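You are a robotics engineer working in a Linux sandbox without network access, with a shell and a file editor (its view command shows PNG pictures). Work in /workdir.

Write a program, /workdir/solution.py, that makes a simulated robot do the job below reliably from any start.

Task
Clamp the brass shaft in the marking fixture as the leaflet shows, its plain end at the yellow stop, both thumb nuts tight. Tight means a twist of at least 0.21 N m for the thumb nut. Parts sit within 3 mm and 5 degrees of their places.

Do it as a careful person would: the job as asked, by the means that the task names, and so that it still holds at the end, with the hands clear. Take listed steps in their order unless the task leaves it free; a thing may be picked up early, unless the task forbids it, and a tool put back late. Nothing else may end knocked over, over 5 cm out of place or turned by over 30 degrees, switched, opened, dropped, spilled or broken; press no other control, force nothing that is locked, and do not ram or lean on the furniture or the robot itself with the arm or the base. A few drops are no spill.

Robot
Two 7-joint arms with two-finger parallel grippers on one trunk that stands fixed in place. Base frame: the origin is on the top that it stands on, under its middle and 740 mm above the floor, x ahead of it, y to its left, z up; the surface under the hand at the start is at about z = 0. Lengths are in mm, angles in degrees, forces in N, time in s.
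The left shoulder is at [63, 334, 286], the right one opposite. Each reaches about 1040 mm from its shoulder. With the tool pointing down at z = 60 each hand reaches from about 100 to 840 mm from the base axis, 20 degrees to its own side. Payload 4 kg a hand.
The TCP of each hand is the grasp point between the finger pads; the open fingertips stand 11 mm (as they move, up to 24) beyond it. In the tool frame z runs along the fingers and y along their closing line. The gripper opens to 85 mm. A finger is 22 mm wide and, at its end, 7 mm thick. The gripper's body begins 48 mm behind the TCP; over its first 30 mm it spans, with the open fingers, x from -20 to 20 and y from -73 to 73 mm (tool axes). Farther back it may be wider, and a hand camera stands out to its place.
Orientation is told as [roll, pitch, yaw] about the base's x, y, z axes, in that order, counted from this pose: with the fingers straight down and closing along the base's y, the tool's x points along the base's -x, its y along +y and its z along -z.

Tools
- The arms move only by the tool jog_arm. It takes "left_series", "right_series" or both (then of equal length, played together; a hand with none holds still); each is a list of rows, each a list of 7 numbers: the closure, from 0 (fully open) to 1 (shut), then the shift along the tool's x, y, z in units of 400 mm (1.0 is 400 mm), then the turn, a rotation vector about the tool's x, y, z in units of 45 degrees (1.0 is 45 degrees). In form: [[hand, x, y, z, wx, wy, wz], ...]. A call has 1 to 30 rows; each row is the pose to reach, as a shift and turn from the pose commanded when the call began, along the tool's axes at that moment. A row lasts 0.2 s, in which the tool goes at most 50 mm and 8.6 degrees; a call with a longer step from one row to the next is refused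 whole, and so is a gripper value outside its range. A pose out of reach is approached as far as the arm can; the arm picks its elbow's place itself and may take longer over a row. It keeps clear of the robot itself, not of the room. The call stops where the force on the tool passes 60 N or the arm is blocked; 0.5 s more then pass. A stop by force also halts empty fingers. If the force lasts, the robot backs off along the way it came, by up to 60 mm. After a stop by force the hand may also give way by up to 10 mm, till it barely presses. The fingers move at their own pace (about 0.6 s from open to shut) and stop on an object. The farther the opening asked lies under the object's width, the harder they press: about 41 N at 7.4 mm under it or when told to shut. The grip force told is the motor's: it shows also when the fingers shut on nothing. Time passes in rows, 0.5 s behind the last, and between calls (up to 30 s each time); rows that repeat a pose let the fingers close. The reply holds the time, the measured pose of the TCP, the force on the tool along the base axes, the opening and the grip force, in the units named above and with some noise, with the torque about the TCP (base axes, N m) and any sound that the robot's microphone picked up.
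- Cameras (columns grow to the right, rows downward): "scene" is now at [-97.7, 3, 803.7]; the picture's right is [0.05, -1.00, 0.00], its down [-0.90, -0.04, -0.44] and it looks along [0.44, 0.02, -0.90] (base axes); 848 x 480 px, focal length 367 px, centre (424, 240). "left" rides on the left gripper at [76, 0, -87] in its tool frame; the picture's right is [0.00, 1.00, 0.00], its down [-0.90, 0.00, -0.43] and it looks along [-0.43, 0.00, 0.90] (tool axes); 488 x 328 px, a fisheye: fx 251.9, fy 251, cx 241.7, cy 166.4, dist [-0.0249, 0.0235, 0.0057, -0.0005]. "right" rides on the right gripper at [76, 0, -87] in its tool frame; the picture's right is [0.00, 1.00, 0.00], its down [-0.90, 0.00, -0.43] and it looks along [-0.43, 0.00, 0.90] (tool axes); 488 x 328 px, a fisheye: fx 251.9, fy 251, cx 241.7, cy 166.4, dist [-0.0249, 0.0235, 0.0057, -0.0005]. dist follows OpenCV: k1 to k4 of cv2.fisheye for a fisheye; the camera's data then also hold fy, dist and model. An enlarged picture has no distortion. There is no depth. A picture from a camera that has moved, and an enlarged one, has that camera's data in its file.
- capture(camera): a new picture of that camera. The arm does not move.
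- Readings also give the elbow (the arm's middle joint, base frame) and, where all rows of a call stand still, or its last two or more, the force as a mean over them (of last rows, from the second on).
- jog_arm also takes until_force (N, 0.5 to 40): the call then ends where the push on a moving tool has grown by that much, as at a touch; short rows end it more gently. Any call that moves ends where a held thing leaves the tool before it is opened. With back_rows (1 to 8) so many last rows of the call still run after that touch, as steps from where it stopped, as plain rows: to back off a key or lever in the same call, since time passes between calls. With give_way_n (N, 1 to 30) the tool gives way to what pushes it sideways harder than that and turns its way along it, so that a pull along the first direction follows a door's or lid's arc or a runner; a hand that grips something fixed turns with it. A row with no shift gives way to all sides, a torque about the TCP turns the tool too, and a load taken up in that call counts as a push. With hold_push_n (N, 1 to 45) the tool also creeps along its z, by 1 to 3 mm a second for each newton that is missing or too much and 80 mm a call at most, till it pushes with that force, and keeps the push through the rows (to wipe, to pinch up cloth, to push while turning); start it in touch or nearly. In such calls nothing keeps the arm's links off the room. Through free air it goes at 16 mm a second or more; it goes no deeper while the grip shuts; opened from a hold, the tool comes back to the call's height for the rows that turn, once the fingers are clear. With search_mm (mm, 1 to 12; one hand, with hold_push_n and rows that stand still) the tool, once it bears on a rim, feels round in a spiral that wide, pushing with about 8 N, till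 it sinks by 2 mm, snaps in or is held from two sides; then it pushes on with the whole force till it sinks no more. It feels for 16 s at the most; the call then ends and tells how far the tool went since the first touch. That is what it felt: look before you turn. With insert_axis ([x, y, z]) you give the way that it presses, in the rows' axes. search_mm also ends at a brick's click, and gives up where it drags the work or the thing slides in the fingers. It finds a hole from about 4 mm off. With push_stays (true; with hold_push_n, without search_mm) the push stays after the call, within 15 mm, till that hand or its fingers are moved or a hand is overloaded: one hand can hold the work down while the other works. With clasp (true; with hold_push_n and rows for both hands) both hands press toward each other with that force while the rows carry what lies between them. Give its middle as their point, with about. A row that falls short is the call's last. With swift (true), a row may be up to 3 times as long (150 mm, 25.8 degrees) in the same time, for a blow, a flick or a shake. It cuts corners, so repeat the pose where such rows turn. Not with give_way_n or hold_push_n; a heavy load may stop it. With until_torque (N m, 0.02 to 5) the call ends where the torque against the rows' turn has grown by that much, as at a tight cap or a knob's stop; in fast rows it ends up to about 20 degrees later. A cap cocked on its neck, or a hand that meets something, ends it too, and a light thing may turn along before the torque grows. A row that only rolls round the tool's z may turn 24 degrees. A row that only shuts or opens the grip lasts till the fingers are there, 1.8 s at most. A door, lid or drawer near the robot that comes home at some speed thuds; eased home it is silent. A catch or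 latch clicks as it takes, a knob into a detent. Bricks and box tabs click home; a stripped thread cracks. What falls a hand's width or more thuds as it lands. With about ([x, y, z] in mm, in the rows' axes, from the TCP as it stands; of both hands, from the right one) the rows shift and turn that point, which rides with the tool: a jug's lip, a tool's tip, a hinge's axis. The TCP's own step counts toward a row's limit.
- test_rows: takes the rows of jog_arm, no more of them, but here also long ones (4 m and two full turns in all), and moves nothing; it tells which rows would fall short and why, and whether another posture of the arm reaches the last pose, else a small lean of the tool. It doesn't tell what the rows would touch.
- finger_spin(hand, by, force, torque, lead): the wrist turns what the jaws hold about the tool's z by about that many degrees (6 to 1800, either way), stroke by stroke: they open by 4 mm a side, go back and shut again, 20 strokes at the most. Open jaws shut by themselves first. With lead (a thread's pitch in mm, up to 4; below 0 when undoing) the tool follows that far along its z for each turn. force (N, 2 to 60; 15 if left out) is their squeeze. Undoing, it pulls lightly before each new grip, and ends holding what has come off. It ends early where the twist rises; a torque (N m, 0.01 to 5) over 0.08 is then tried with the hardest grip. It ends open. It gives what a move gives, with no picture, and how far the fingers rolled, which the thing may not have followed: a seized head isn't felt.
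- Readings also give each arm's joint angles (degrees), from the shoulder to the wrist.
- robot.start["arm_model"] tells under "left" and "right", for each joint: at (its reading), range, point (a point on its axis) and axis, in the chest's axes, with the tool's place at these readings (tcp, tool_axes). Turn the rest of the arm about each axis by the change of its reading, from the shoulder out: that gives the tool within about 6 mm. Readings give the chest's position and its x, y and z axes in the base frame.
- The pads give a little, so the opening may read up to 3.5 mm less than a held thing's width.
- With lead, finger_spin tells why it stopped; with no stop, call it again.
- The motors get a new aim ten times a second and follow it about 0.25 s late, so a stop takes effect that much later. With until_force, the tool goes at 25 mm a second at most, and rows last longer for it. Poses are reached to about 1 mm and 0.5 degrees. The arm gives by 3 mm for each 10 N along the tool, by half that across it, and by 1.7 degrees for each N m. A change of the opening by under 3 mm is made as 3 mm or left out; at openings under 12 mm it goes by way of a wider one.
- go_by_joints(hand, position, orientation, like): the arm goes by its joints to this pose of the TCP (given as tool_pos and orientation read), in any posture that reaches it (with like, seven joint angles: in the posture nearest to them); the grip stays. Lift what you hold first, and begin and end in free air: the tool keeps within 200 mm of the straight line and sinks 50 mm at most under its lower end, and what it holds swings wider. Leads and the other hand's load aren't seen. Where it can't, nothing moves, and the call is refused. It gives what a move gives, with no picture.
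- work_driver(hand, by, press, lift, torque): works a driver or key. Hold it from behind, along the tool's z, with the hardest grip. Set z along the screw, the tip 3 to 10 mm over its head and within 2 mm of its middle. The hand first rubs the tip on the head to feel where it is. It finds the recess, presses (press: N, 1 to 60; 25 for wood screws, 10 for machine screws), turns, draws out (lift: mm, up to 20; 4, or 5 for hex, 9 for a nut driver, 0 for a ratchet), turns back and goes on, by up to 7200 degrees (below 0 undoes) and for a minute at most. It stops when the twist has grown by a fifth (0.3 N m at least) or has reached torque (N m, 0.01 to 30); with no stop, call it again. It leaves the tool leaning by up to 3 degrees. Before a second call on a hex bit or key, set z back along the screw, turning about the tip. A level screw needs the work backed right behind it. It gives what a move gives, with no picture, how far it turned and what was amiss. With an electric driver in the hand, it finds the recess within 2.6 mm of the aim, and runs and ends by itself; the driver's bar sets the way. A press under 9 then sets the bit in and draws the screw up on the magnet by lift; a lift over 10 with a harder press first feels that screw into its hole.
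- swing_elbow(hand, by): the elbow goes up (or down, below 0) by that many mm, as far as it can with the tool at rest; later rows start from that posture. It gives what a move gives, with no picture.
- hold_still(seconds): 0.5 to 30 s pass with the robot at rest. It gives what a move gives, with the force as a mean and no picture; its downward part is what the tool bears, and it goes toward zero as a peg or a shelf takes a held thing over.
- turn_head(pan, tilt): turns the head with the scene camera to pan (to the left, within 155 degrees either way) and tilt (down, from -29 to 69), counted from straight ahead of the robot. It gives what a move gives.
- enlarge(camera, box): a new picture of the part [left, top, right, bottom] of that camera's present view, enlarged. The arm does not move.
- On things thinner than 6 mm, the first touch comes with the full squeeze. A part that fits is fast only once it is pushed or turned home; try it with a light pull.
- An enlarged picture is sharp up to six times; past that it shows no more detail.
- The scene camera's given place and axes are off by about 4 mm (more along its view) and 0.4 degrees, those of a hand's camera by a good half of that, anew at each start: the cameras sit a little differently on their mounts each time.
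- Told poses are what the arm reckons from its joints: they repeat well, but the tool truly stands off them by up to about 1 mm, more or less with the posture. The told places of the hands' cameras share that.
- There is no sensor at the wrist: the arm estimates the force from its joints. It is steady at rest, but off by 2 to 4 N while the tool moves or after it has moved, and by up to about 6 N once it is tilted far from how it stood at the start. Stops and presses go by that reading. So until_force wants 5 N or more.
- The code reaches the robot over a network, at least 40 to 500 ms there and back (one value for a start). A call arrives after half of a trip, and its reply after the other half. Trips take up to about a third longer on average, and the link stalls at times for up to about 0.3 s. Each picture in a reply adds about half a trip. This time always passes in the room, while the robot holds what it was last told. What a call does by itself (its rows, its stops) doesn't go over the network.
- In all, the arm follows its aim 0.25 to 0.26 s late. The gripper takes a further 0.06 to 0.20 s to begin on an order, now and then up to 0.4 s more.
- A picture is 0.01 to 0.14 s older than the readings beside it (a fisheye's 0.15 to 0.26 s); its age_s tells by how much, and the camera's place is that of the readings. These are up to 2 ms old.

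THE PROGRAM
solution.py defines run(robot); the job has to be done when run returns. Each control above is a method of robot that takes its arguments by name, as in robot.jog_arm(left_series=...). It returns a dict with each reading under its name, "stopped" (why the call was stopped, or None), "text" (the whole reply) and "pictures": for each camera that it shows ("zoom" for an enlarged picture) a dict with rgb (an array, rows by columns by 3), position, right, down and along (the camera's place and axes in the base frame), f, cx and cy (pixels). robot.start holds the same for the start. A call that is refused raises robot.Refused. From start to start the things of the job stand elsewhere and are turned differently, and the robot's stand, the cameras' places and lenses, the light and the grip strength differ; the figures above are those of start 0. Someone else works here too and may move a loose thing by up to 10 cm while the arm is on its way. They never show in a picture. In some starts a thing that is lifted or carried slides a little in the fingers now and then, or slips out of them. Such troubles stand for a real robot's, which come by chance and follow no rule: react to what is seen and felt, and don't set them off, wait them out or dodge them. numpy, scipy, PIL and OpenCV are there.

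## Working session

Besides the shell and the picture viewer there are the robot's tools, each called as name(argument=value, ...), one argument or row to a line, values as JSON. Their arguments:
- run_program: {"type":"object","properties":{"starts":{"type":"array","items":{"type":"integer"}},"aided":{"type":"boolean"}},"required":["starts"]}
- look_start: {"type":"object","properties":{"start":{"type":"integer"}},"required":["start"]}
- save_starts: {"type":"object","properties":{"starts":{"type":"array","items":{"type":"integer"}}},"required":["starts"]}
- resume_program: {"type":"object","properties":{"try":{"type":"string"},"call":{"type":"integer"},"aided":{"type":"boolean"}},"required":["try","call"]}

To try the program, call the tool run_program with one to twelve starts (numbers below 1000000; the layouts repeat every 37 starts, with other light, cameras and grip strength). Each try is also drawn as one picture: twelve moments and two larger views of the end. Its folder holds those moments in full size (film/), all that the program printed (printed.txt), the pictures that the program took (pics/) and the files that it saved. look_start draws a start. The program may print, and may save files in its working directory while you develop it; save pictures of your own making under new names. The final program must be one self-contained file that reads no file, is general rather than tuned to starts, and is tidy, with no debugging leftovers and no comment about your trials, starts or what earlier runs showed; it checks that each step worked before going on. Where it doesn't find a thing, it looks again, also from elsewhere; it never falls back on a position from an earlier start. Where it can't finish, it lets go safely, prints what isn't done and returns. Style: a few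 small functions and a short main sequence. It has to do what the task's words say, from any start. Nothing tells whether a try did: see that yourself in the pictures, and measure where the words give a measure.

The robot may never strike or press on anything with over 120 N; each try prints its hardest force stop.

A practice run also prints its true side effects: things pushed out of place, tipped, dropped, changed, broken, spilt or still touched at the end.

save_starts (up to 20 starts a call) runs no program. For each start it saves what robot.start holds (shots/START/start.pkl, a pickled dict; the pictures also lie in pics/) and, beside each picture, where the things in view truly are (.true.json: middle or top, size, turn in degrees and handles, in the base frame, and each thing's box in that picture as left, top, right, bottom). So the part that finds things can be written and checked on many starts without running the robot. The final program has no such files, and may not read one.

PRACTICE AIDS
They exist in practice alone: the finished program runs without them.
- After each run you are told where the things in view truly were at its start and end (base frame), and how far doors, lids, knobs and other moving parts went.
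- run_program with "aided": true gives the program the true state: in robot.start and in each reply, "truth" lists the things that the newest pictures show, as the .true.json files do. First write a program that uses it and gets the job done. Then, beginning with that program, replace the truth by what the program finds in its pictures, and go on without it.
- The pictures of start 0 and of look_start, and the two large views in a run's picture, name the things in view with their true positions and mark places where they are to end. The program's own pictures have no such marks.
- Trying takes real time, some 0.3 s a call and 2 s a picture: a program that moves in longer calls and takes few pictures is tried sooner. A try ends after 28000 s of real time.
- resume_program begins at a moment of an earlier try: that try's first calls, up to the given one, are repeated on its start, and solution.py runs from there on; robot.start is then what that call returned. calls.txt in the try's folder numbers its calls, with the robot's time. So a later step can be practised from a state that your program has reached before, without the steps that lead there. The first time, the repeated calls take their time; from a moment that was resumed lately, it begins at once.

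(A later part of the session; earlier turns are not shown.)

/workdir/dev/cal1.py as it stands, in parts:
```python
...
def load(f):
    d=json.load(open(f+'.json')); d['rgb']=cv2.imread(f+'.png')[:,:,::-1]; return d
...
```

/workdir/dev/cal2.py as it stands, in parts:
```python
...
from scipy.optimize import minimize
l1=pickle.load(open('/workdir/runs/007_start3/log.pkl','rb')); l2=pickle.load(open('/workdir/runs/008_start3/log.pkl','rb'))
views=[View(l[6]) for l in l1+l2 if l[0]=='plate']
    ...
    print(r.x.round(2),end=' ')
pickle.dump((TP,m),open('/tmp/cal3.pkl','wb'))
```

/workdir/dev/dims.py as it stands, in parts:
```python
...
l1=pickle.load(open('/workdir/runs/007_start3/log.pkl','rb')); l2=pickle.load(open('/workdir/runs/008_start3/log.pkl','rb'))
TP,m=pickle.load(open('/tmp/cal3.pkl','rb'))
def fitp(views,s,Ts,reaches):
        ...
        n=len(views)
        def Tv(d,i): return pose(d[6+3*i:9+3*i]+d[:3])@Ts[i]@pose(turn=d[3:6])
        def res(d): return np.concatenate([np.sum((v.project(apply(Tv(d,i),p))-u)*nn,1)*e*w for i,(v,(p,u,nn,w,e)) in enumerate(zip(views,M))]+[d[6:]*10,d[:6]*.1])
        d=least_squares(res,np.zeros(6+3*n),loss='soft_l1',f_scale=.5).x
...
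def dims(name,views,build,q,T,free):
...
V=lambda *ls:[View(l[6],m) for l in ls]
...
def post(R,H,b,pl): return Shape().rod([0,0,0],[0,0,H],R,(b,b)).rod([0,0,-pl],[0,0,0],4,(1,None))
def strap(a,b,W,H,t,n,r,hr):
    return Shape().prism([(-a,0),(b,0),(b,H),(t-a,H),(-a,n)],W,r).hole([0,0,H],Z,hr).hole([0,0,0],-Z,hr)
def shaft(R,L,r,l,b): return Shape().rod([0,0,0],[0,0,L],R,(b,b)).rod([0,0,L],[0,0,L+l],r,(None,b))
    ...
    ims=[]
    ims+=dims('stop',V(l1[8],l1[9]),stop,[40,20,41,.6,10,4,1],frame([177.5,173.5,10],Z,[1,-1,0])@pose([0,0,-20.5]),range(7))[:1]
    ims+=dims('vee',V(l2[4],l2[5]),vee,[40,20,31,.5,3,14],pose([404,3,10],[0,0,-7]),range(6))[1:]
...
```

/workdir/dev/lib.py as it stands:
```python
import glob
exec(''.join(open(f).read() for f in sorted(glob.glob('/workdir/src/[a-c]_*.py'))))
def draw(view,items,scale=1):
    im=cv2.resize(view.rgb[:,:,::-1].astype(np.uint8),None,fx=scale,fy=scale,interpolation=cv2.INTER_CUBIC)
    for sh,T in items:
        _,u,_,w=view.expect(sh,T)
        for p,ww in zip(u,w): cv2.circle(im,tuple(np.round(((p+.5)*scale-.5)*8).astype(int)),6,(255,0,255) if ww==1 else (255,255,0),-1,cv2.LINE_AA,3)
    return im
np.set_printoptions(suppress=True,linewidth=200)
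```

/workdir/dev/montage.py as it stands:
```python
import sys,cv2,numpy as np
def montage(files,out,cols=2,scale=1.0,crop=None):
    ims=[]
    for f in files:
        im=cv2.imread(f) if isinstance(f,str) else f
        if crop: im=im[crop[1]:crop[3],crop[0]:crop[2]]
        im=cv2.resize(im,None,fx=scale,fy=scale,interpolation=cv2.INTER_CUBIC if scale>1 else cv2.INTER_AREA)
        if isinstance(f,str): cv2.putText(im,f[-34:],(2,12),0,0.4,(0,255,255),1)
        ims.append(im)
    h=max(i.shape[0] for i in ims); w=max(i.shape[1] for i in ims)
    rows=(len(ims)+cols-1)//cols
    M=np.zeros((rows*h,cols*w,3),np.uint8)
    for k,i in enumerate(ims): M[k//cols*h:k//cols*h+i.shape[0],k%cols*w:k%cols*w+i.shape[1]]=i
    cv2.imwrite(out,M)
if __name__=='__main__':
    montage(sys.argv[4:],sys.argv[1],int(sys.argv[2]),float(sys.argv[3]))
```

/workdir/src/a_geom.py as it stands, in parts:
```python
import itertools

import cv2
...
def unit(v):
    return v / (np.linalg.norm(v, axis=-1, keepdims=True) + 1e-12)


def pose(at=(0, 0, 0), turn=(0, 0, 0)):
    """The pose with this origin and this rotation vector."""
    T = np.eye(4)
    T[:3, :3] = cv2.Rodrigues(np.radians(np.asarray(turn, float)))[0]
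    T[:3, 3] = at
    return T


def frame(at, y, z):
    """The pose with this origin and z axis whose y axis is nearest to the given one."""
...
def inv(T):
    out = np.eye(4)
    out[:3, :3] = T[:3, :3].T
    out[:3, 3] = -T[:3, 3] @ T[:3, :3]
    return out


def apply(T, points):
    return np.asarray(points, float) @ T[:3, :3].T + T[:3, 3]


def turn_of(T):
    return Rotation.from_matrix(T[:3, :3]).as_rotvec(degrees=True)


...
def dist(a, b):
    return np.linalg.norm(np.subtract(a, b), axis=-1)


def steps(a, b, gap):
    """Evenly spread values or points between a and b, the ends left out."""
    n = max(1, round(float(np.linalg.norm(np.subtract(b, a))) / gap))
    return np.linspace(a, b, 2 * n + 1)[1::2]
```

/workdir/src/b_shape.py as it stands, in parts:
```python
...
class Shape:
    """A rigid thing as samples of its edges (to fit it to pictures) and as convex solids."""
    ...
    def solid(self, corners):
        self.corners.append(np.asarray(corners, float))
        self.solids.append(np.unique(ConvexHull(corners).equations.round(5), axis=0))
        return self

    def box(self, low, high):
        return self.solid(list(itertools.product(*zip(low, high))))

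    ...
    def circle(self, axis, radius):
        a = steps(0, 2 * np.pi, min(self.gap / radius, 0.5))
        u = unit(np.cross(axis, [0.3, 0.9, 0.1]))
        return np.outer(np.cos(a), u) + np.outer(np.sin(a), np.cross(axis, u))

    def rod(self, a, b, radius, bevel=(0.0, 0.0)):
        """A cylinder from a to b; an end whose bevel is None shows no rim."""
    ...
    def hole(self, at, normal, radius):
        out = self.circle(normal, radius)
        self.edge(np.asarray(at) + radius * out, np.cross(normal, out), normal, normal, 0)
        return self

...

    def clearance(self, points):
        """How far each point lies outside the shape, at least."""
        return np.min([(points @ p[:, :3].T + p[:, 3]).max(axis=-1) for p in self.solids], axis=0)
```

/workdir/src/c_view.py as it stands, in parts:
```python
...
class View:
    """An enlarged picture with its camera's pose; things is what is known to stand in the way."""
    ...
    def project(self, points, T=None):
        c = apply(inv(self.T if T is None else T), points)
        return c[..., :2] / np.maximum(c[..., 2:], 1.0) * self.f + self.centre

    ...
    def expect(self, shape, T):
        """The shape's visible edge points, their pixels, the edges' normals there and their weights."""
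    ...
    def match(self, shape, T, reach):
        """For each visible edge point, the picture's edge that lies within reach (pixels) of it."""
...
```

View /tmp/m1.png

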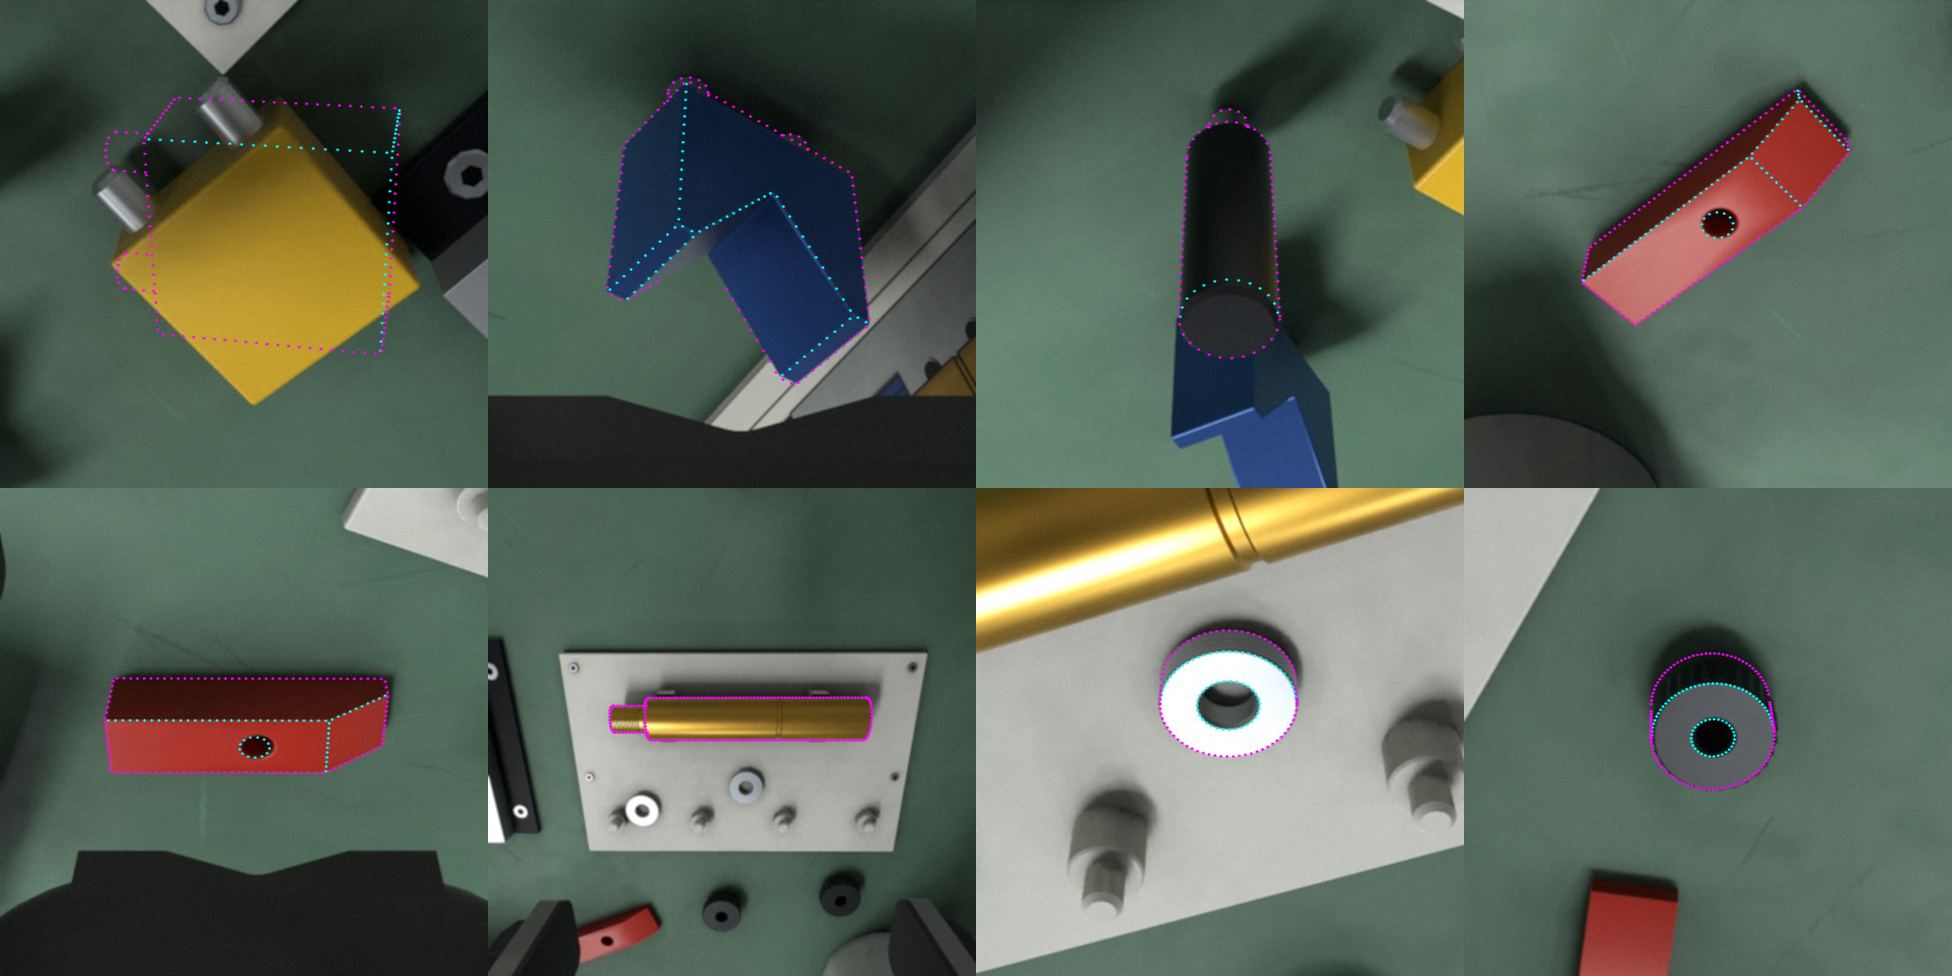

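```bash
cd /workdir/dev; python3 - <<'E'
s=open('dims.py').read()
s=s.replace("def Tv(d,i): return pose(d[6+3*i:9+3*i]+d[:3])@Ts[i]@pose(turn=d[3:6])","def Tv(d,i): return pose(d[6+3*i:9+3*i]+d[:3]*[1,1,0]+Ts[i][:3,3],[0,0,d[5]])@pose(-Ts[i][:3,3])@Ts[i]")
s=s.replace("d[6:]*10","d[6:]*25")
s=s.replace("def strap(a,b,W,H,t,n,r,hr):","def strap(a,b,W,H,t,n,r,hr,hx):").replace(".hole([0,0,H],Z,hr).hole([0,0,0],-Z,hr)",".hole([hx-5,0,H],Z,hr)")
a=s.index("    ims+=dims('stop'")
s=s[:a]+'''    ims+=dims('stop',V(l1[8],l1[9]),stop,[40,20,41,.6,10,4,1],frame([174,177,10],Z,[0,-1,0])@pose([0,0,-15.5]),range(7))[:2]
    ims+=dims('vee',V(l2[4],l2[5]),vee,[40,20,31,.5,3,14],pose([404,3,10],[0,0,-7]),range(6))[1:]
    ims+=dims('post',V(l1[11]),post,[9,44,.7,10],pose([137,226,10]),range(4))[:1]
    ims+=dims('strap',V(l2[8],l2[9]),strap,[39,42,22,15,18,6,.4,5,4],pose([106,-113,0],[0,0,112]),range(9))[:1]
    ims+=dims('shaft',V(l2[10],l2[11],l2[12],l2[13]),shaft,[12,126,8,22,.8],frame([275,-287,23],Z,Y),range(5))[:1]
    ims+=dims('washer',V(l1[16],l2[10]),ring,[11,5,4.7,.3],pose([229,-218,6]),range(4))[:0]
    ims+=dims('nut',V(l1[17],l2[12]),ring,[14,15,4.5,.5],pose([130,-201,0]),range(4))[:1]
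    vs=V(l2[7],l2[6],l1[6],l1[7],l2[15],l2[16],l1[1],l1[2])
    def only(x,H,r,b):
        s=Shape()
        for y in(-50,50): s.rod([x,y,0],[x,y,H],r,(0,b))
        return s
    print(max((sum(v.match(only(x,H,4,1),TP,1.5)[4].mean() for v in vs),x,H) for x in (3,3.5,4,4.5,5) for H in range(66,90)))
    ims+=dims('stud',vs,studs,[4,76,4,1],TP,range(4))[:1]
    montage(ims,'/tmp/m1.png',4,1)
'''
open('dims.py','w').write(s)
E
python3 dims.py
```

```text
stop [40.42 19.65 40.5   1.1  10.1   4.    0.87] [172.8 190.4   8.7] [90.   0.  -4.5] -0.5213441690362195
vee [40.05 20.1  30.25  0.78  4.12 14.4 ] [403.3   2.4  10. ] [ 0.  0. -7.] -0.49883401685323636
post [ 9.   43.25  1.05  9.85] [134.7 224.9  10. ] [ 0.   0.  33.6] -0.5479860015459956
strap [39.   42.   22.17 15.   17.83  6.    0.65  5.    4.  ] [ 105.8 -112.7   -0.4] [  0.    0.  111.9] -0.5673993627503162
shaft [ 12.   125.75   7.5   21.12   0.03] [ 274.1 -286.5   22.9] [  90.   -0. -180.] -0.5712772790017532
washer [10.9   5.1   4.95  0.45] [ 228.  -218.2    5.8] [   0.     0.  -121.8] -0.5088309850154051
nut [14.   15.75  5.    1.1 ] [ 129.6 -202.1   -0. ] [  0.    0.  -62.5] -0.31250541383317454
(np.float32(5.8082232), 4.5, 77)Traceback (most recent call last):
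  File "/workdir/dev/dims.py", line 65, in <module>
    ims+=dims('stud',vs,studs,[4,76,4,1],TP,range(4))[:1]
         ~~~~^^^^^^^^^^^^^^^^^^^^^^^^^^^^^^^^^^^^^^^^
  File "/workdir/dev/dims.py", line 18, in dims
    q=np.array(q,float); Ts=fitp(views,build(*q),[T]*len(views),(3,3,2,2,1.5,1))
                                       ~~~~~^^^^
  File "/workdir/dev/dims.py", line 47, in studs
    s=plate()
      ^^^^^
NameError: name 'plate' is not defined
```

View /tmp/m1.png

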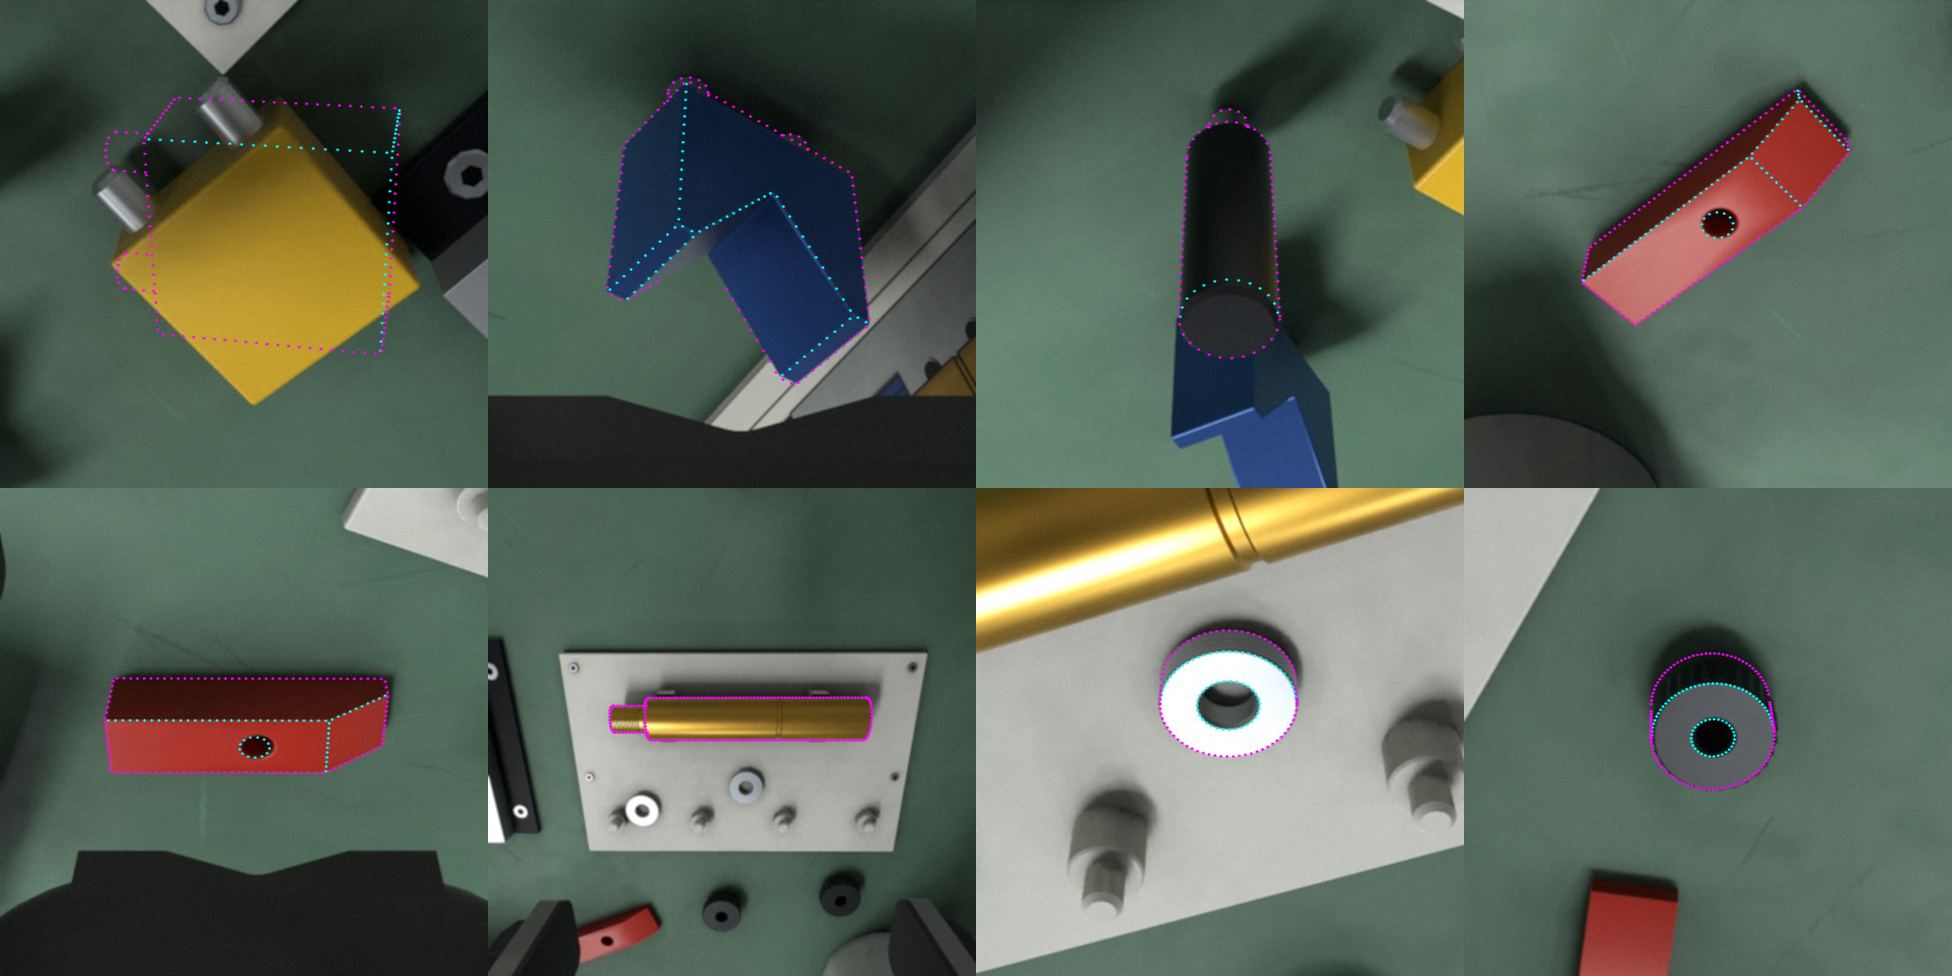

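```bash
cd /workdir/dev; cat > kin1.py <<'E'
from lib import *
import pickle
st=pickle.load(open('/workdir/shots/3/start.pkl','rb')); m=st['arm_model']['right']
at=np.array(m['at']); pts=np.array(m['point'])+st['chest position']; ax=unit(np.array(m['axis']))
T0=np.eye(4); T0[:3,:3]=Rotation.from_matrix(np.array(m['tool_axes']).T).as_matrix(); T0[:3,3]=np.array(m['tcp'])+st['chest position']
def fk(q):
    T=np.eye(4); P=[];A=[]
    for i in range(7):
        P.append(apply(T,pts[i])); A.append(T[:3,:3]@ax[i])
        T=T@pose(pts[i],ax[i]*(q[i]-at[i]))@pose(-pts[i])
    return T@T0,np.array(P),np.array(A)
def step(q,G,W):
    T,P,A=fk(q)
    J=np.vstack([np.cross(A,T[:3,3]-P).T/300,A.T])
    e=np.r_[(G[:3,3]-T[:3,3])/300,np.radians(turn_of(G@inv(T)))]
    return q+np.degrees(W*(J.T@np.linalg.solve((J*W)@J.T+1e-5*np.eye(6),e)))
l1=pickle.load(open('/workdir/runs/007_start3/log.pkl','rb'))
def P4(l): T=np.eye(4); T[:3,:3]=l[3]; T[:3,3]=l[2]; return T
for l in l1[::3]: print((fk(l[5])[0][:3,3]-l[2]).round(1),end=' ')
print()
for W in (np.ones(7),):
  for a,b in zip(l1[:5],l1[1:6]):
    q=np.array(a[5]); A,B=P4(a),P4(b); w=turn_of(inv(A)@B)
    for t in np.linspace(0,1,20):
        G=A@pose(turn=w*t); G[:3,3]=A[:3,3]*(1-t)+B[:3,3]*t
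        q=step(step(q,G,W),G,W)
    print(q.round(1),b[5])
print(fk(np.zeros(7))[1].round(1),fk(np.zeros(7))[2].round(2),fk(np.zeros(7))[0].round(1))
def ortho(v,T,z,x0,x1,y0,y1,k=4):
    g=np.stack(np.meshgrid(np.arange(x1,x0,-1/k),np.arange(y1,y0,-1/k),[z],indexing='ij'),-1)[:,:,0]
    im=cv2.remap(v.rgb,v.project(apply(T,g)).astype(np.float32),None,cv2.INTER_CUBIC).clip(0,255)[:,:,::-1].astype(np.uint8).copy()
    for x in range(-(-x0//20)*20,x1,20):
        im[int((x1-x)*k),::5]=(0,0,255); cv2.putText(im,str(x),(0,int((x1-x)*k)+4),0,.35,(0,255,255))
    for y in range(-(-y0//20)*20,y1,20):
        im[::5,min(im.shape[1]-1,int((y1-y)*k))]=(0,0,255); cv2.putText(im,str(y),(int((y1-y)*k)-14,10),0,.35,(0,255,255))
    return im
from montage import montage
l2=pickle.load(open('/workdir/runs/008_start3/log.pkl','rb')); TP,mm=pickle.load(open('/tmp/cal3.pkl','rb'))
montage([ortho(View(l2[12][6],mm),np.eye(4),6,170,330,-340,-80,3),ortho(View(l2[14][6],mm),np.eye(4),15,160,340,160,400,3)],'/tmp/m3.png',2,1)
E
python3 kin1.py
```

```text
[0.3 0.3 0.3] [ 0.1 -0.1  0.4] [-0.4 -0.8 -0.4] [ 0.3  0.1 -0. ] [ 0.2 -0.2  0.1] [ 0.4 -0.  -0. ] 
[ 51.7  20.6  -6.  114.1   2.7  45.6  60.8] [50.7, 20.7, -7.4, 114.0, 3.4, 45.6, 60.2]
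[ 64.8  18.6   6.6 117.2  -3.2  44.1   3.5] [65.8, 18.6, 7.7, 117.2, -3.6, 44.2, 4.0]
[ 79.9  20.9  21.6 114.9 -10.5  46.2 -52.2] [78.7, 20.7, 20.1, 114.8, -9.8, 46.2, -52.8]
[  88.9   25.1   35.2  110.9  -18.6   49.7 -104. ] [89.7, 25.3, 36.3, 111.0, -19.3, 49.8, -103.3]
[  95.1   30.    49.5  109.2  -28.1   53.6 -142.2] [95.4, 30.1, 50.0, 109.2, -28.4, 53.8, -141.9]
[[  60.  -330.   157.5]
 [  60.  -335.4  285.8]
 [  60.  -341.8  496.2]
 [  60.  -335.4  706.6]
 [  60.  -329.   915. ]
 [  60.  -328.8 1020.9]
 [  60.1 -328.7 1188.4]] [[ 0.  0.  1.]
 [-0.  1.  0.]
 [-0.  0. -1.]
 [-0.  1.  0.]
 [-0.  0. -1.]
 [-0.  1.  0.]
 [-0.  0. -1.]] [[  -1.    -0.     0.    60.1]
 [   0.    -1.    -0.  -328.7]
 [   0.    -0.     1.  1330.4]
 [   0.     0.     0.     1. ]]Traceback (most recent call last):
  File "/workdir/dev/kin1.py", line 39, in <module>
    montage([ortho(View(l2[12][6],mm),np.eye(4),6,170,330,-340,-80,3),ortho(View(l2[14][6],mm),np.eye(4),15,160,340,160,400,3)],'/tmp/m3.png',2,1)
                                                                      ~~~~~^^^^^^^^^^^^^^^^^^^^^^^^^^^^^^^^^^^^^^^^^^^^^^^^^^^
  File "/workdir/dev/kin1.py", line 33, in ortho
    im[int((x1-x)*k),::5]=(0,0,255); cv2.putText(im,str(x),(0,int((x1-x)*k)+4),0,.35,(0,255,255))
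    ~~^^^^^^^^^^^^^^^^^^^
IndexError: index 540 is out of bounds for axis 0 with size 540
```

View /tmp/m3.png

```text
The path /tmp/m3.png does not exist. Please provide a valid path.
```

```bash
cd /workdir/dev; sed -i 's/im\[int((x1-x)\*k),::5\]/im[min(im.shape[0]-1,int((x1-x)*k)),::5]/' kin1.py; python3 kin1.py >/dev/null && echo ok
```

```text
ok
```

View /tmp/m3.png

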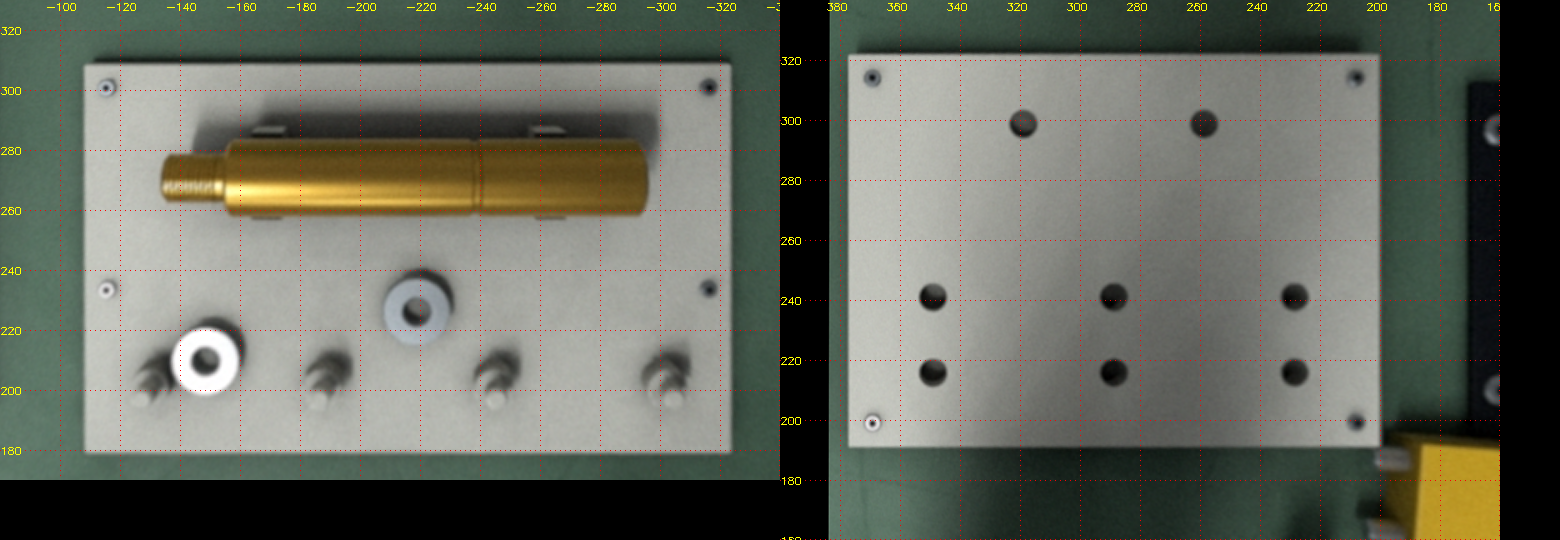

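```bash
cd /workdir; python3 - <<'E'
s=open('src/b_shape.py').read()
a=s.index("    def clearance")
s=s[:a]+'''    def skin(self, gap):
        """Points along the edges and face diagonals of the solids."""
        points = []
        for corners in self.corners:
            pairs = {tuple(sorted(p)) for s in ConvexHull(corners).simplices for p in itertools.combinations(s, 2)}
            inner = np.vstack([steps(corners[a], corners[b], gap) for a, b in pairs])
            points += [corners, inner[np.unique(np.round(inner / gap), axis=0, return_index=True)[1]]]
        return np.vstack(points)


'''
open('src/b_shape.py','w').write(s)
s=open('src/a_geom.py').read()
s=s.replace("import itertools\n","import functools\nimport itertools\n")
open('src/a_geom.py','w').write(s)
E
cat > src/d_hand.py <<'E'
# ---------------------------------------------------------------- the robot's shape

CAMERA = frame([76, 0, -87], [-0.903, 0, -0.429], [-0.429, 0, 0.903])      # in the tool frame
TRUNK = [((0, 0, 0), (0, 0, 30), 62), ((0, 0, 30), (-60, 0, 700), 45)]     # capsules


def fingertip(opening):
    """How far the fingertips stand beyond the TCP."""
    return np.sqrt(57.15 ** 2 - (opening / 2 - 4.7) ** 2) - 32.5


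@functools.cache
def fingers(opening):
    shape, y, z = Shape(), opening / 2, fingertip(opening)
    for s in (-1, 1):
        shape.box([-11, s * y, z - 37.5], [11, s * (y + 7), z])
        shape.box([-7.5, s * (y + 7), z - 42], [7.5, s * (y + 13.5), z - 7])
    return shape


@functools.cache
def palm(opening):
    """The hand from the fingers' joints up to the wrist."""
    shape, y, z = Shape(gap=20), opening / 2, fingertip(opening)
    knuckle = (y + 24, z - 53)
    links = [((y + 8, z - 45), knuckle, 14), (knuckle, (62, -72 - opening / 4), 14), ((y + 7, z - 60), (12.7, -80), 19)]
    for s, (a, b, half) in itertools.product((-1, 1), links):
        shape.solid([(x, s * (p[0] + dy), p[1] + dz) for p in (a, b) for x in (-half, half)
                     for dy, dz in ((-7.5, 0), (7.5, 0), (0, -7.5), (0, 7.5))])
    shape.solid([(x, s * dy, dz) for x in (-19, 19) for s in (-1, 1) for dy, dz in ((20, -48), (42, -84), (38, -104))])
    shape.solid([(x, dy, dz) for dy in (-13, 13) for x, dz in ((64, -95), (87, -85), (98, -107), (75, -118), (38, -126))])
    shape.box([-54, -13, -122], [-30, 13, -84]).box([33, -46, -171], [79, 46, -137])
    return shape.rod([0, 0, -200], [0, 0, -102], 38)


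@functools.cache
def hand_skin(opening):
    return fingers(opening).skin(5).astype(np.float32), palm(opening).skin(9).astype(np.float32)


def beads(capsules, count=7):
    """Capsules as rows of balls: x, y, z, radius."""
    return np.vstack([np.column_stack([np.linspace(a, b, count), np.full(count, r)]) for a, b, r in capsules])


def gap_between(balls, others):
    return (dist(balls[:, None, :3], others[:, :3]) - balls[:, None, 3] - others[:, 3]).min()


E
cat > src/e_arm.py <<'E'
# ---------------------------------------------------------------- the arms

class Trouble(Exception):
    """A step did not go as planned."""


def between(A, B, count):
    turn = turn_of(inv(A) @ B)
    return [pose((B[:3, 3] - A[:3, 3]) * t) @ A @ pose(turn=turn * t) for t in np.arange(1, count + 1) / count]


def line(A, B, step=40.0, turn=8.0):
    """Poses from A (left out) straight to B, no farther apart than this."""
    size = max(dist(A[:3, 3], B[:3, 3]) / step, np.linalg.norm(turn_of(inv(A) @ B)) / turn)
    return between(A, B, max(1, int(np.ceil(size))))


def raised(T, by):
    return pose(Z * by) @ T


class Arm:
    """One arm: its model, its latest readings and its plain moves."""

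    def __init__(self, robot, side):
        self.robot, self.side = robot, side
        model, chest = robot.start["arm_model"][side], np.array(robot.start["chest position"])
        self.zero, self.range = np.array(model["at"]), np.array(model["range"])
        self.points, self.axes = np.array(model["point"]) + chest, unit(np.array(model["axis"]))
        self.tool = frame(model["tcp"] + chest, *np.array(model["tool_axes"])[1:])
        self.foot = self.points[0] * [1, 1, 0]
        self.mount, self.opening = np.eye(4), 85
        self.note(robot.start)

    def note(self, reply, aim=None):
        self.T = pose(reply[self.side + "_tool_pos"])
        self.T[:3, :3] = Rotation.from_euler("xyz", reply[self.side + "_orientation"], degrees=True).as_matrix() * [-1, 1, -1]
        self.aim = self.T if aim is None or reply["stopped"] else aim
        self.q, self.width = np.array(reply[self.side + "_joint angles"]), reply[self.side + "_grip_width"]
        self.force = np.array(reply[self.side + "_ft_force"])
        return reply

    def chain(self, q):
        """The tool's pose and the joints' points and axes at these angles."""
        turns = Rotation.from_rotvec(self.axes * (q - self.zero)[:, None], degrees=True).as_matrix()
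        R, t, points, axes = np.eye(3), np.zeros(3), np.empty((7, 3)), np.empty((7, 3))
        for i in range(7):
            points[i], axes[i] = R @ self.points[i] + t, R @ self.axes[i]
            R = R @ turns[i]
            t = points[i] - R @ self.points[i]
        T = np.eye(4)
        T[:3, :3], T[:3, 3] = R, t
        return T @ self.tool, points, axes

    def toward(self, q, goal, lift=0.0):
        """One least step of the joints to the goal, raising the elbow a little if asked; and the miss before it."""
        T, points, axes = self.chain(q)
        J = np.vstack([np.cross(axes, T[:3, 3] - points).T / 300, axes.T])
        miss = np.r_[(goal[:3, 3] - T[:3, 3]) / 300, cv2.Rodrigues(goal[:3, :3] @ T[:3, :3].T)[0][:, 0]]
        up = lift * np.r_[np.cross(axes[:3], points[3] - points[:3])[:, 2] / 300, np.zeros(4)]
        change = up + J.T @ np.linalg.solve(J @ J.T + 1e-4 * np.eye(6), miss - J @ up)
        return q + np.degrees(change), np.linalg.norm(miss) * 300

    def track(self, q, path):
        """The postures in which the arm would follow the path, or None if it can't."""
        postures = []
        for goal in path:
            before = q
            for _ in range(5):
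                q, miss = self.toward(q, goal)
                if miss < 1.5:
                    break
            spare = np.minimum(q - self.range[:, 0], self.range[:, 1] - q) - [4, 4, 4, 1, 4, 3, 6]
            if miss > 1.5 or np.abs(q - before).max() > 35 or spare.min() < 0 or q[3] < 18:
                return None
            postures.append(q)
        return postures

    def elbow_up(self, q):
        """The posture with the same tool pose and the elbow at its highest."""
        goal = self.chain(q)[0]
        for _ in range(25):
            q = self.toward(q, goal, 0.4)[0]
        return q

    def links(self, q):
        """Balls that fill the arm: its stand and upper arm, its forearm, its hand."""
        T, p, _ = self.chain(q)
        return (beads([(self.foot, p[1], 48), (p[1], p[3], 50)]), beads([(p[3], p[5], 46)]),
                np.vstack([beads([(p[5], apply(T, [0, 0, -110]), 42)], 5), beads([(*apply(T, [[80, 0, -102], [56, 0, -154]]), 26)], 2)]))

    def rows(self, path):
        return [[1 - self.opening / 85, *(D[:3, 3] / 400).tolist(), *(turn_of(D) / 45).tolist()]
                for D in (inv(self.aim) @ T for T in path)]

    def jog(self, path, **options):
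        """Follows the poses, one a row; gives why it was stopped, or None."""
        while path:
            count = next((i for i, T in enumerate(path[:30]) if np.linalg.norm(turn_of(inv(self.aim) @ T)) > 175), 30)
            part, path = path[:count], path[count:]
            reply = self.note(self.robot.jog_arm(**{self.side + "_series": self.rows(part)}, **options), part[-1])
            if reply["stopped"]:
                return reply["stopped"]
        return None

    def set_opening(self, opening):
        self.opening = opening
        self.jog([self.aim])


E
cat > dev/lib.py <<'E'
import glob,json,pickle,sys,time
exec(''.join(open(f).read() for f in sorted(glob.glob('/workdir/src/[a-y]_*.py'))))
np.set_printoptions(suppress=True,linewidth=200)
def draw(view,items,scale=1):
    im=cv2.resize(view.rgb[:,:,::-1].astype(np.uint8),None,fx=scale,fy=scale,interpolation=cv2.INTER_CUBIC)
    for sh,T in items:
        _,u,_,w=view.expect(sh,T)
        for p,ww in zip(u,w): cv2.circle(im,tuple(np.round(((p+.5)*scale-.5)*8).astype(int)),6,(255,0,255) if ww==1 else (255,255,0),-1,cv2.LINE_AA,3)
    return im
def load(f):
    d=json.load(open(f+'.json')); d['rgb']=cv2.imread(f+'.png')[:,:,::-1]; return d
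E
cat > dev/exp1.py <<'E'
import time
np.set_printoptions(suppress=True,linewidth=200)
def down(at,yaw=0,lean=(0,0,0)): return pose(at,lean)@pose(turn=[0,0,yaw])@pose(turn=[0,180,0])
def joints(a,T,like=None):
    o=Rotation.from_matrix(T[:3,:3]*[-1,1,-1]).as_euler('xyz',degrees=True)
    r=a.note(a.robot.go_by_joints(hand=a.side,position=T[:3,3].tolist(),orientation=o.tolist(),**({'like':like} if like else {})))
    print('joints',r['clock'],a.q)
def run(robot):
    L,R=Arm(robot,'left'),Arm(robot,'right')
    L.jog(line(L.T,raised(L.T,340-L.T[2,3]))); R.jog(line(R.T,raised(R.T,340-R.T[2,3])))
    joints(L,down([60,570,330]),[-90,0,0,110,0,70,-90]); joints(R,down([60,-570,330]),[-90,0,0,110,0,70,90])
    for pan,tilt in ((-100,35),(100,35),(0,69)):
        r=robot.turn_head(pan=pan,tilt=tilt); print(r['clock'],list(r['pictures']))
        if not r['pictures']: robot.capture(camera='scene')
    def test(a,path,tag):
        r=robot.test_rows(**{a.side+'_series':a.rows(path)}); print(tag,r['text'][:230])
    joints(R,down([250,-200,200],-90),[30,0,0,110,0,70,0])
    robot.enlarge(camera='right',box=[0,0,488,328])
    R.jog(line(R.aim,down([250,-100,150],0)@pose(turn=[0,45,0])));  robot.capture(camera='right')
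    R.jog(line(R.aim,down([250,-200,200],-90)))
    # approach the trunk
    test(R,[down([200,0,200],-90),down([200,0,40],-90)]+[down([x,0,40],-90) for x in range(170,40,-10)],'trunk knuckle first')
    test(R,[down([200,0,200],-180),down([200,0,40],-180)]+[down([x,0,40],-180) for x in range(170,40,-10)],'trunk side')
    test(R,[down([200,0,200],0),down([200,0,40],0)]+[down([x,0,40],0) for x in range(200,70,-10)],'trunk camera first')
    test(R,[down([250,-330,200],-180,[0,40,0]),down([250,-330,30],-180,[0,40,0])]+[down([x,-330,30],-180,[0,40,0]) for x in range(200,80,-10)],'own base, camera out')
    test(R,[down([250,-330,200],-90,[0,40,0]),down([250,-330,30],-90,[0,40,0])]+[down([x,-330,30],-90,[0,40,0]) for x in range(200,80,-10)],'own base, camera side')
    test(R,[down([250,100,200],-180),down([230,250,30],-180)]+[down([x,270,30],-180) for x in range(200,80,-10)],'other base')
    # long turn in one call
    for tag,wrap in (('wrapped',True),('unwrapped',False)):
        R.jog(line(R.aim,down([300,-100,200],-10)))
        rows=[[0,0,0,0,0,0,((w+180)%360-180 if wrap else w)/45] for w in range(20,260,20)]
        try:
            t=R.note(robot.jog_arm(right_series=rows)); print(tag,t['stopped'],t['clock'],t['right_orientation'],R.q)
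            t=R.note(robot.jog_arm(right_series=[[0,0,0,0,0,0,-w/45] for w in range(20,140,20)]))
        except robot.Refused as e: print(tag,'refused',e)
    print('elbow',R.q,R.elbow_up(R.q).round(1),R.chain(R.q)[1][3],R.chain(R.elbow_up(R.q))[1][3])
    c=robot.hold_still(seconds=.5)['clock']
    r=R.note(robot.swing_elbow(hand='right',by=300)); print(r['clock']-c,R.q,r['stopped'],r['right_elbow'])
    for goal in (down([300,-50,120],-90),down([250,-20,90],-130),down([280,-60,80],-100)):
        R.jog(line(R.aim,goal))
        for i in range(5):
            D=goal@inv(R.T); print((goal[:3,3]-R.T[:3,3]).round(1),turn_of(D).round(2),end=' | ')
            R.jog([R.aim] if i==0 else [D@R.aim])
        print()
    R.jog(line(R.aim,down([280,-60,200],-100)))
E
cat > dev/build.sh <<'E'
#!/bin/bash
cd /workdir; cat src/[a-y]_*.py $1 > solution.py; python3 -m py_compile solution.py && wc -l solution.py
E
chmod +x dev/build.sh; dev/build.sh dev/exp1.py
```

```text
434 solution.py
```

run_program(
  starts=[27],
)

```text
start 27: the program ran to its end; ended at 83 s after 48 calls; force stops 0; side effects: none; picture: runs/009_start27/film.png
truly, at the start (base frame, mm): end stop middle [206.0, 337.0, 10.0], turned -50.0 degrees; turned brass shaft middle [440.0, -174.0, 12.0], turned -119.0 degrees; vee block middle [435.0, 445.0, 21.0], turned 29.0 degrees; heel post middle [259.0, 567.0, 27.0], turned 104.0 degrees; clamp strap middle [458.0, 12.0, 8.0], turned 1.0 degrees; thick washer middle [275.0, 12.0, 9.0], turned -52.0 degrees; vee block middle [450.0, 216.0, 21.0], turned -176.0 degrees; heel post middle [152.0, 377.0, 27.0], turned -132.0 degrees; clamp strap middle [171.0, 59.0, 8.0], turned -166.0 degrees; thick washer middle [261.0, -77.0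, 9.0], turned -89.0 degrees; thumb nut middle [284.0, -195.0, 14.0], turned -180.0 degrees; thumb nut middle [167.0, -193.0, 8.0], turned 53.0 degrees; leaflet middle [599.0, 218.0, 133.0], turned -88.0 degrees
truly, at the end (base frame, mm): end stop middle [206.0, 337.0, 10.0], turned -50.0 degrees; turned brass shaft middle [440.0, -174.0, 12.0], turned -119.0 degrees; vee block middle [435.0, 445.0, 21.0], turned 29.0 degrees; heel post middle [259.0, 567.0, 27.0], turned 104.0 degrees; clamp strap middle [458.0, 12.0, 8.0], turned 1.0 degrees; thick washer middle [275.0, 12.0, 9.0], turned -52.0 degrees; vee block middle [450.0, 216.0, 21.0], turned -176.0 degrees; heel post middle [152.0, 377.0, 27.0], turned -132.0 degrees; clamp strap middle [171.0, 59.0, 8.0], turned -166.0 degrees; thick washer middle [261.0, -77.0, 9.0], turned -89.0 degrees; thumb nut middle [284.0, -195.0, 14.0], turned -180.0 degrees; thumb nut middle [167.0, -193.0, 8.0], turned 53.0 degrees; leaflet middle [599.0, 218.0, 133.0], turned -88.0 degrees
joints 7.6 [-92.5  -9.3  -1.6 110.6  -0.4  78.7 -88.8]
joints 17.9 [ 12.3  23.6 132.9 112.  -17.3  84.8 -55.4]
20.5 []
24.4 []
26.9 []
joints 33.5 [ 71.6  -3.7  35.7 131.8   3.   51.2  52.4]
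trunk knuckle first right hand would fall short: row 10, 11, 12, 13, 14, 15 (row 10: the arm would meet the robot's body; short by 9.0 mm and 0.0 degrees; no clear posture reaches the last pose from here)
trunk side right hand would fall short: row 14, 15 (row 14: the arm would meet the robot's body; short by 5.0 mm and 0.0 degrees; no clear posture reaches the last pose from here; it does with the tool turned by [-11.0, 11.0, 0.0] degrees ab
trunk camera first right hand would fall short: row 13, 14, 15 (row 13: the arm would meet the robot's body; short by 4.0 mm and 0.0 degrees; no clear posture reaches the last pose from here; it does with the tool turned by [-11.0, 11.0, 0.0] degree
own base, camera out right hand would fall short: row 12, 13, 14 (row 12: the arm would meet the robot's body; short by 4.0 mm and 0.0 degrees; no clear posture reaches the last pose from here)
own base, camera side right hand would fall short: row 7, 8, 9, 10, 11, 12, 13, 14 (row 7: the arm would meet the robot's body; short by 4.0 mm and 0.0 degrees; no clear posture reaches the last pose from here)
other base right hand would fall short: row 9, 10, 11, 12, 13, 14 (row 9: the arm would meet the other arm; short by 8.0 mm and 0.0 degrees; no clear posture reaches the last pose from here)
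wrapped None 48.7 [-0.1, -0.2, 109.5] [101.2  53.2 108.  117.5 -50.   86.8 -49.4]
unwrapped None 58.8 [-0.3, 0.1, 109.6] [102.1  52.6 107.5 117.7 -49.5  85.6 -50.4]
elbow [ 67.7  11.5  28.3 116.5  -6.5  53.5  14. ] [ 63.1  11.2  22.8 116.4  -5.1  53.4  12.4] [  98.68340828 -252.11135919  697.45467318] [ 103.42675256 -257.54079614  697.96777239]
0.8999999999999986 [ 67.7  11.6  28.5 116.5  -6.6  53.5  13.8] None [98.8, -250.8, 697.0]
[-0.2 -1.   0.6] [-0.3  0.2 -0.3] | [ 0.  -0.9  0.2] [-0.4  0.2 -0.3] | [0.1 0.  0. ] [ 0.1 -0.3  0.3] | [ 0.1 -0.1  0.3] [ 0.1  0.2 -0.2] | [-0.1  0.  -1.1] [ 0.1  0.2 -0.3] | 
[ 0.2 -0.4  0.1] [-0.08  0.06 -0.2 ] | [ 0.  -0.4  0.2] [-0.08  0.06 -0.2 ] | [ 0.  -0.4  0.1] [-0.08  0.06 -0.2 ] | [-0.2  0.6 -0.4] [-0.08  0.06  0.3 ] | [ 0.3 -0.2 -0.1] [-0.05 -0.22 -0.1 ] | 
[-0.1 -0.1 -0.1] [-0.39  0.07 -0.3 ] | [-0.2 -0.5  0.1] [-0.3   0.05 -0.2 ] | [ 0.   0.5 -0.2] [ 0.21  0.06 -0.3 ] | [-0.2 -0.4  0.2] [-0.3   0.05  0.3 ] | [-0.1 -0.5  0. ] [0.21 0.06 0.2 ] |
```

```bash
cd /workdir/runs/009_start27; ls pics/*.png | tr '\n' ' '; python3 /workdir/dev/montage.py /tmp/m1.png 2 1 $(ls pics/*scene.png | tail -3) $(ls pics/*right.png | tail -1); sed -n 16,34p calls.txt | tr '\n' ';'
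```

```text
pics/000_left.png pics/000_right.png pics/000_scene.png pics/008_scene.png pics/010_scene.png pics/012_scene.png pics/015_zoom.png pics/017_right.png 16 41.1 s test_rows;17 41.3 s test_rows;18 41.5 s test_rows;19 41.6 s test_rows;20 41.8 s test_rows;21 42.0 s test_rows;22 44.7 s jog_arm;23 48.7 s jog_arm;24 50.9 s jog_arm;25 54.7 s jog_arm;26 58.8 s jog_arm;27 60.9 s jog_arm;28 62.1 s hold_still;29 63.0 s swing_elbow;30 65.1 s jog_arm;31 66.0 s jog_arm;32 66.8 s jog_arm;33 67.7 s jog_arm;34 68.6 s jog_arm;
```

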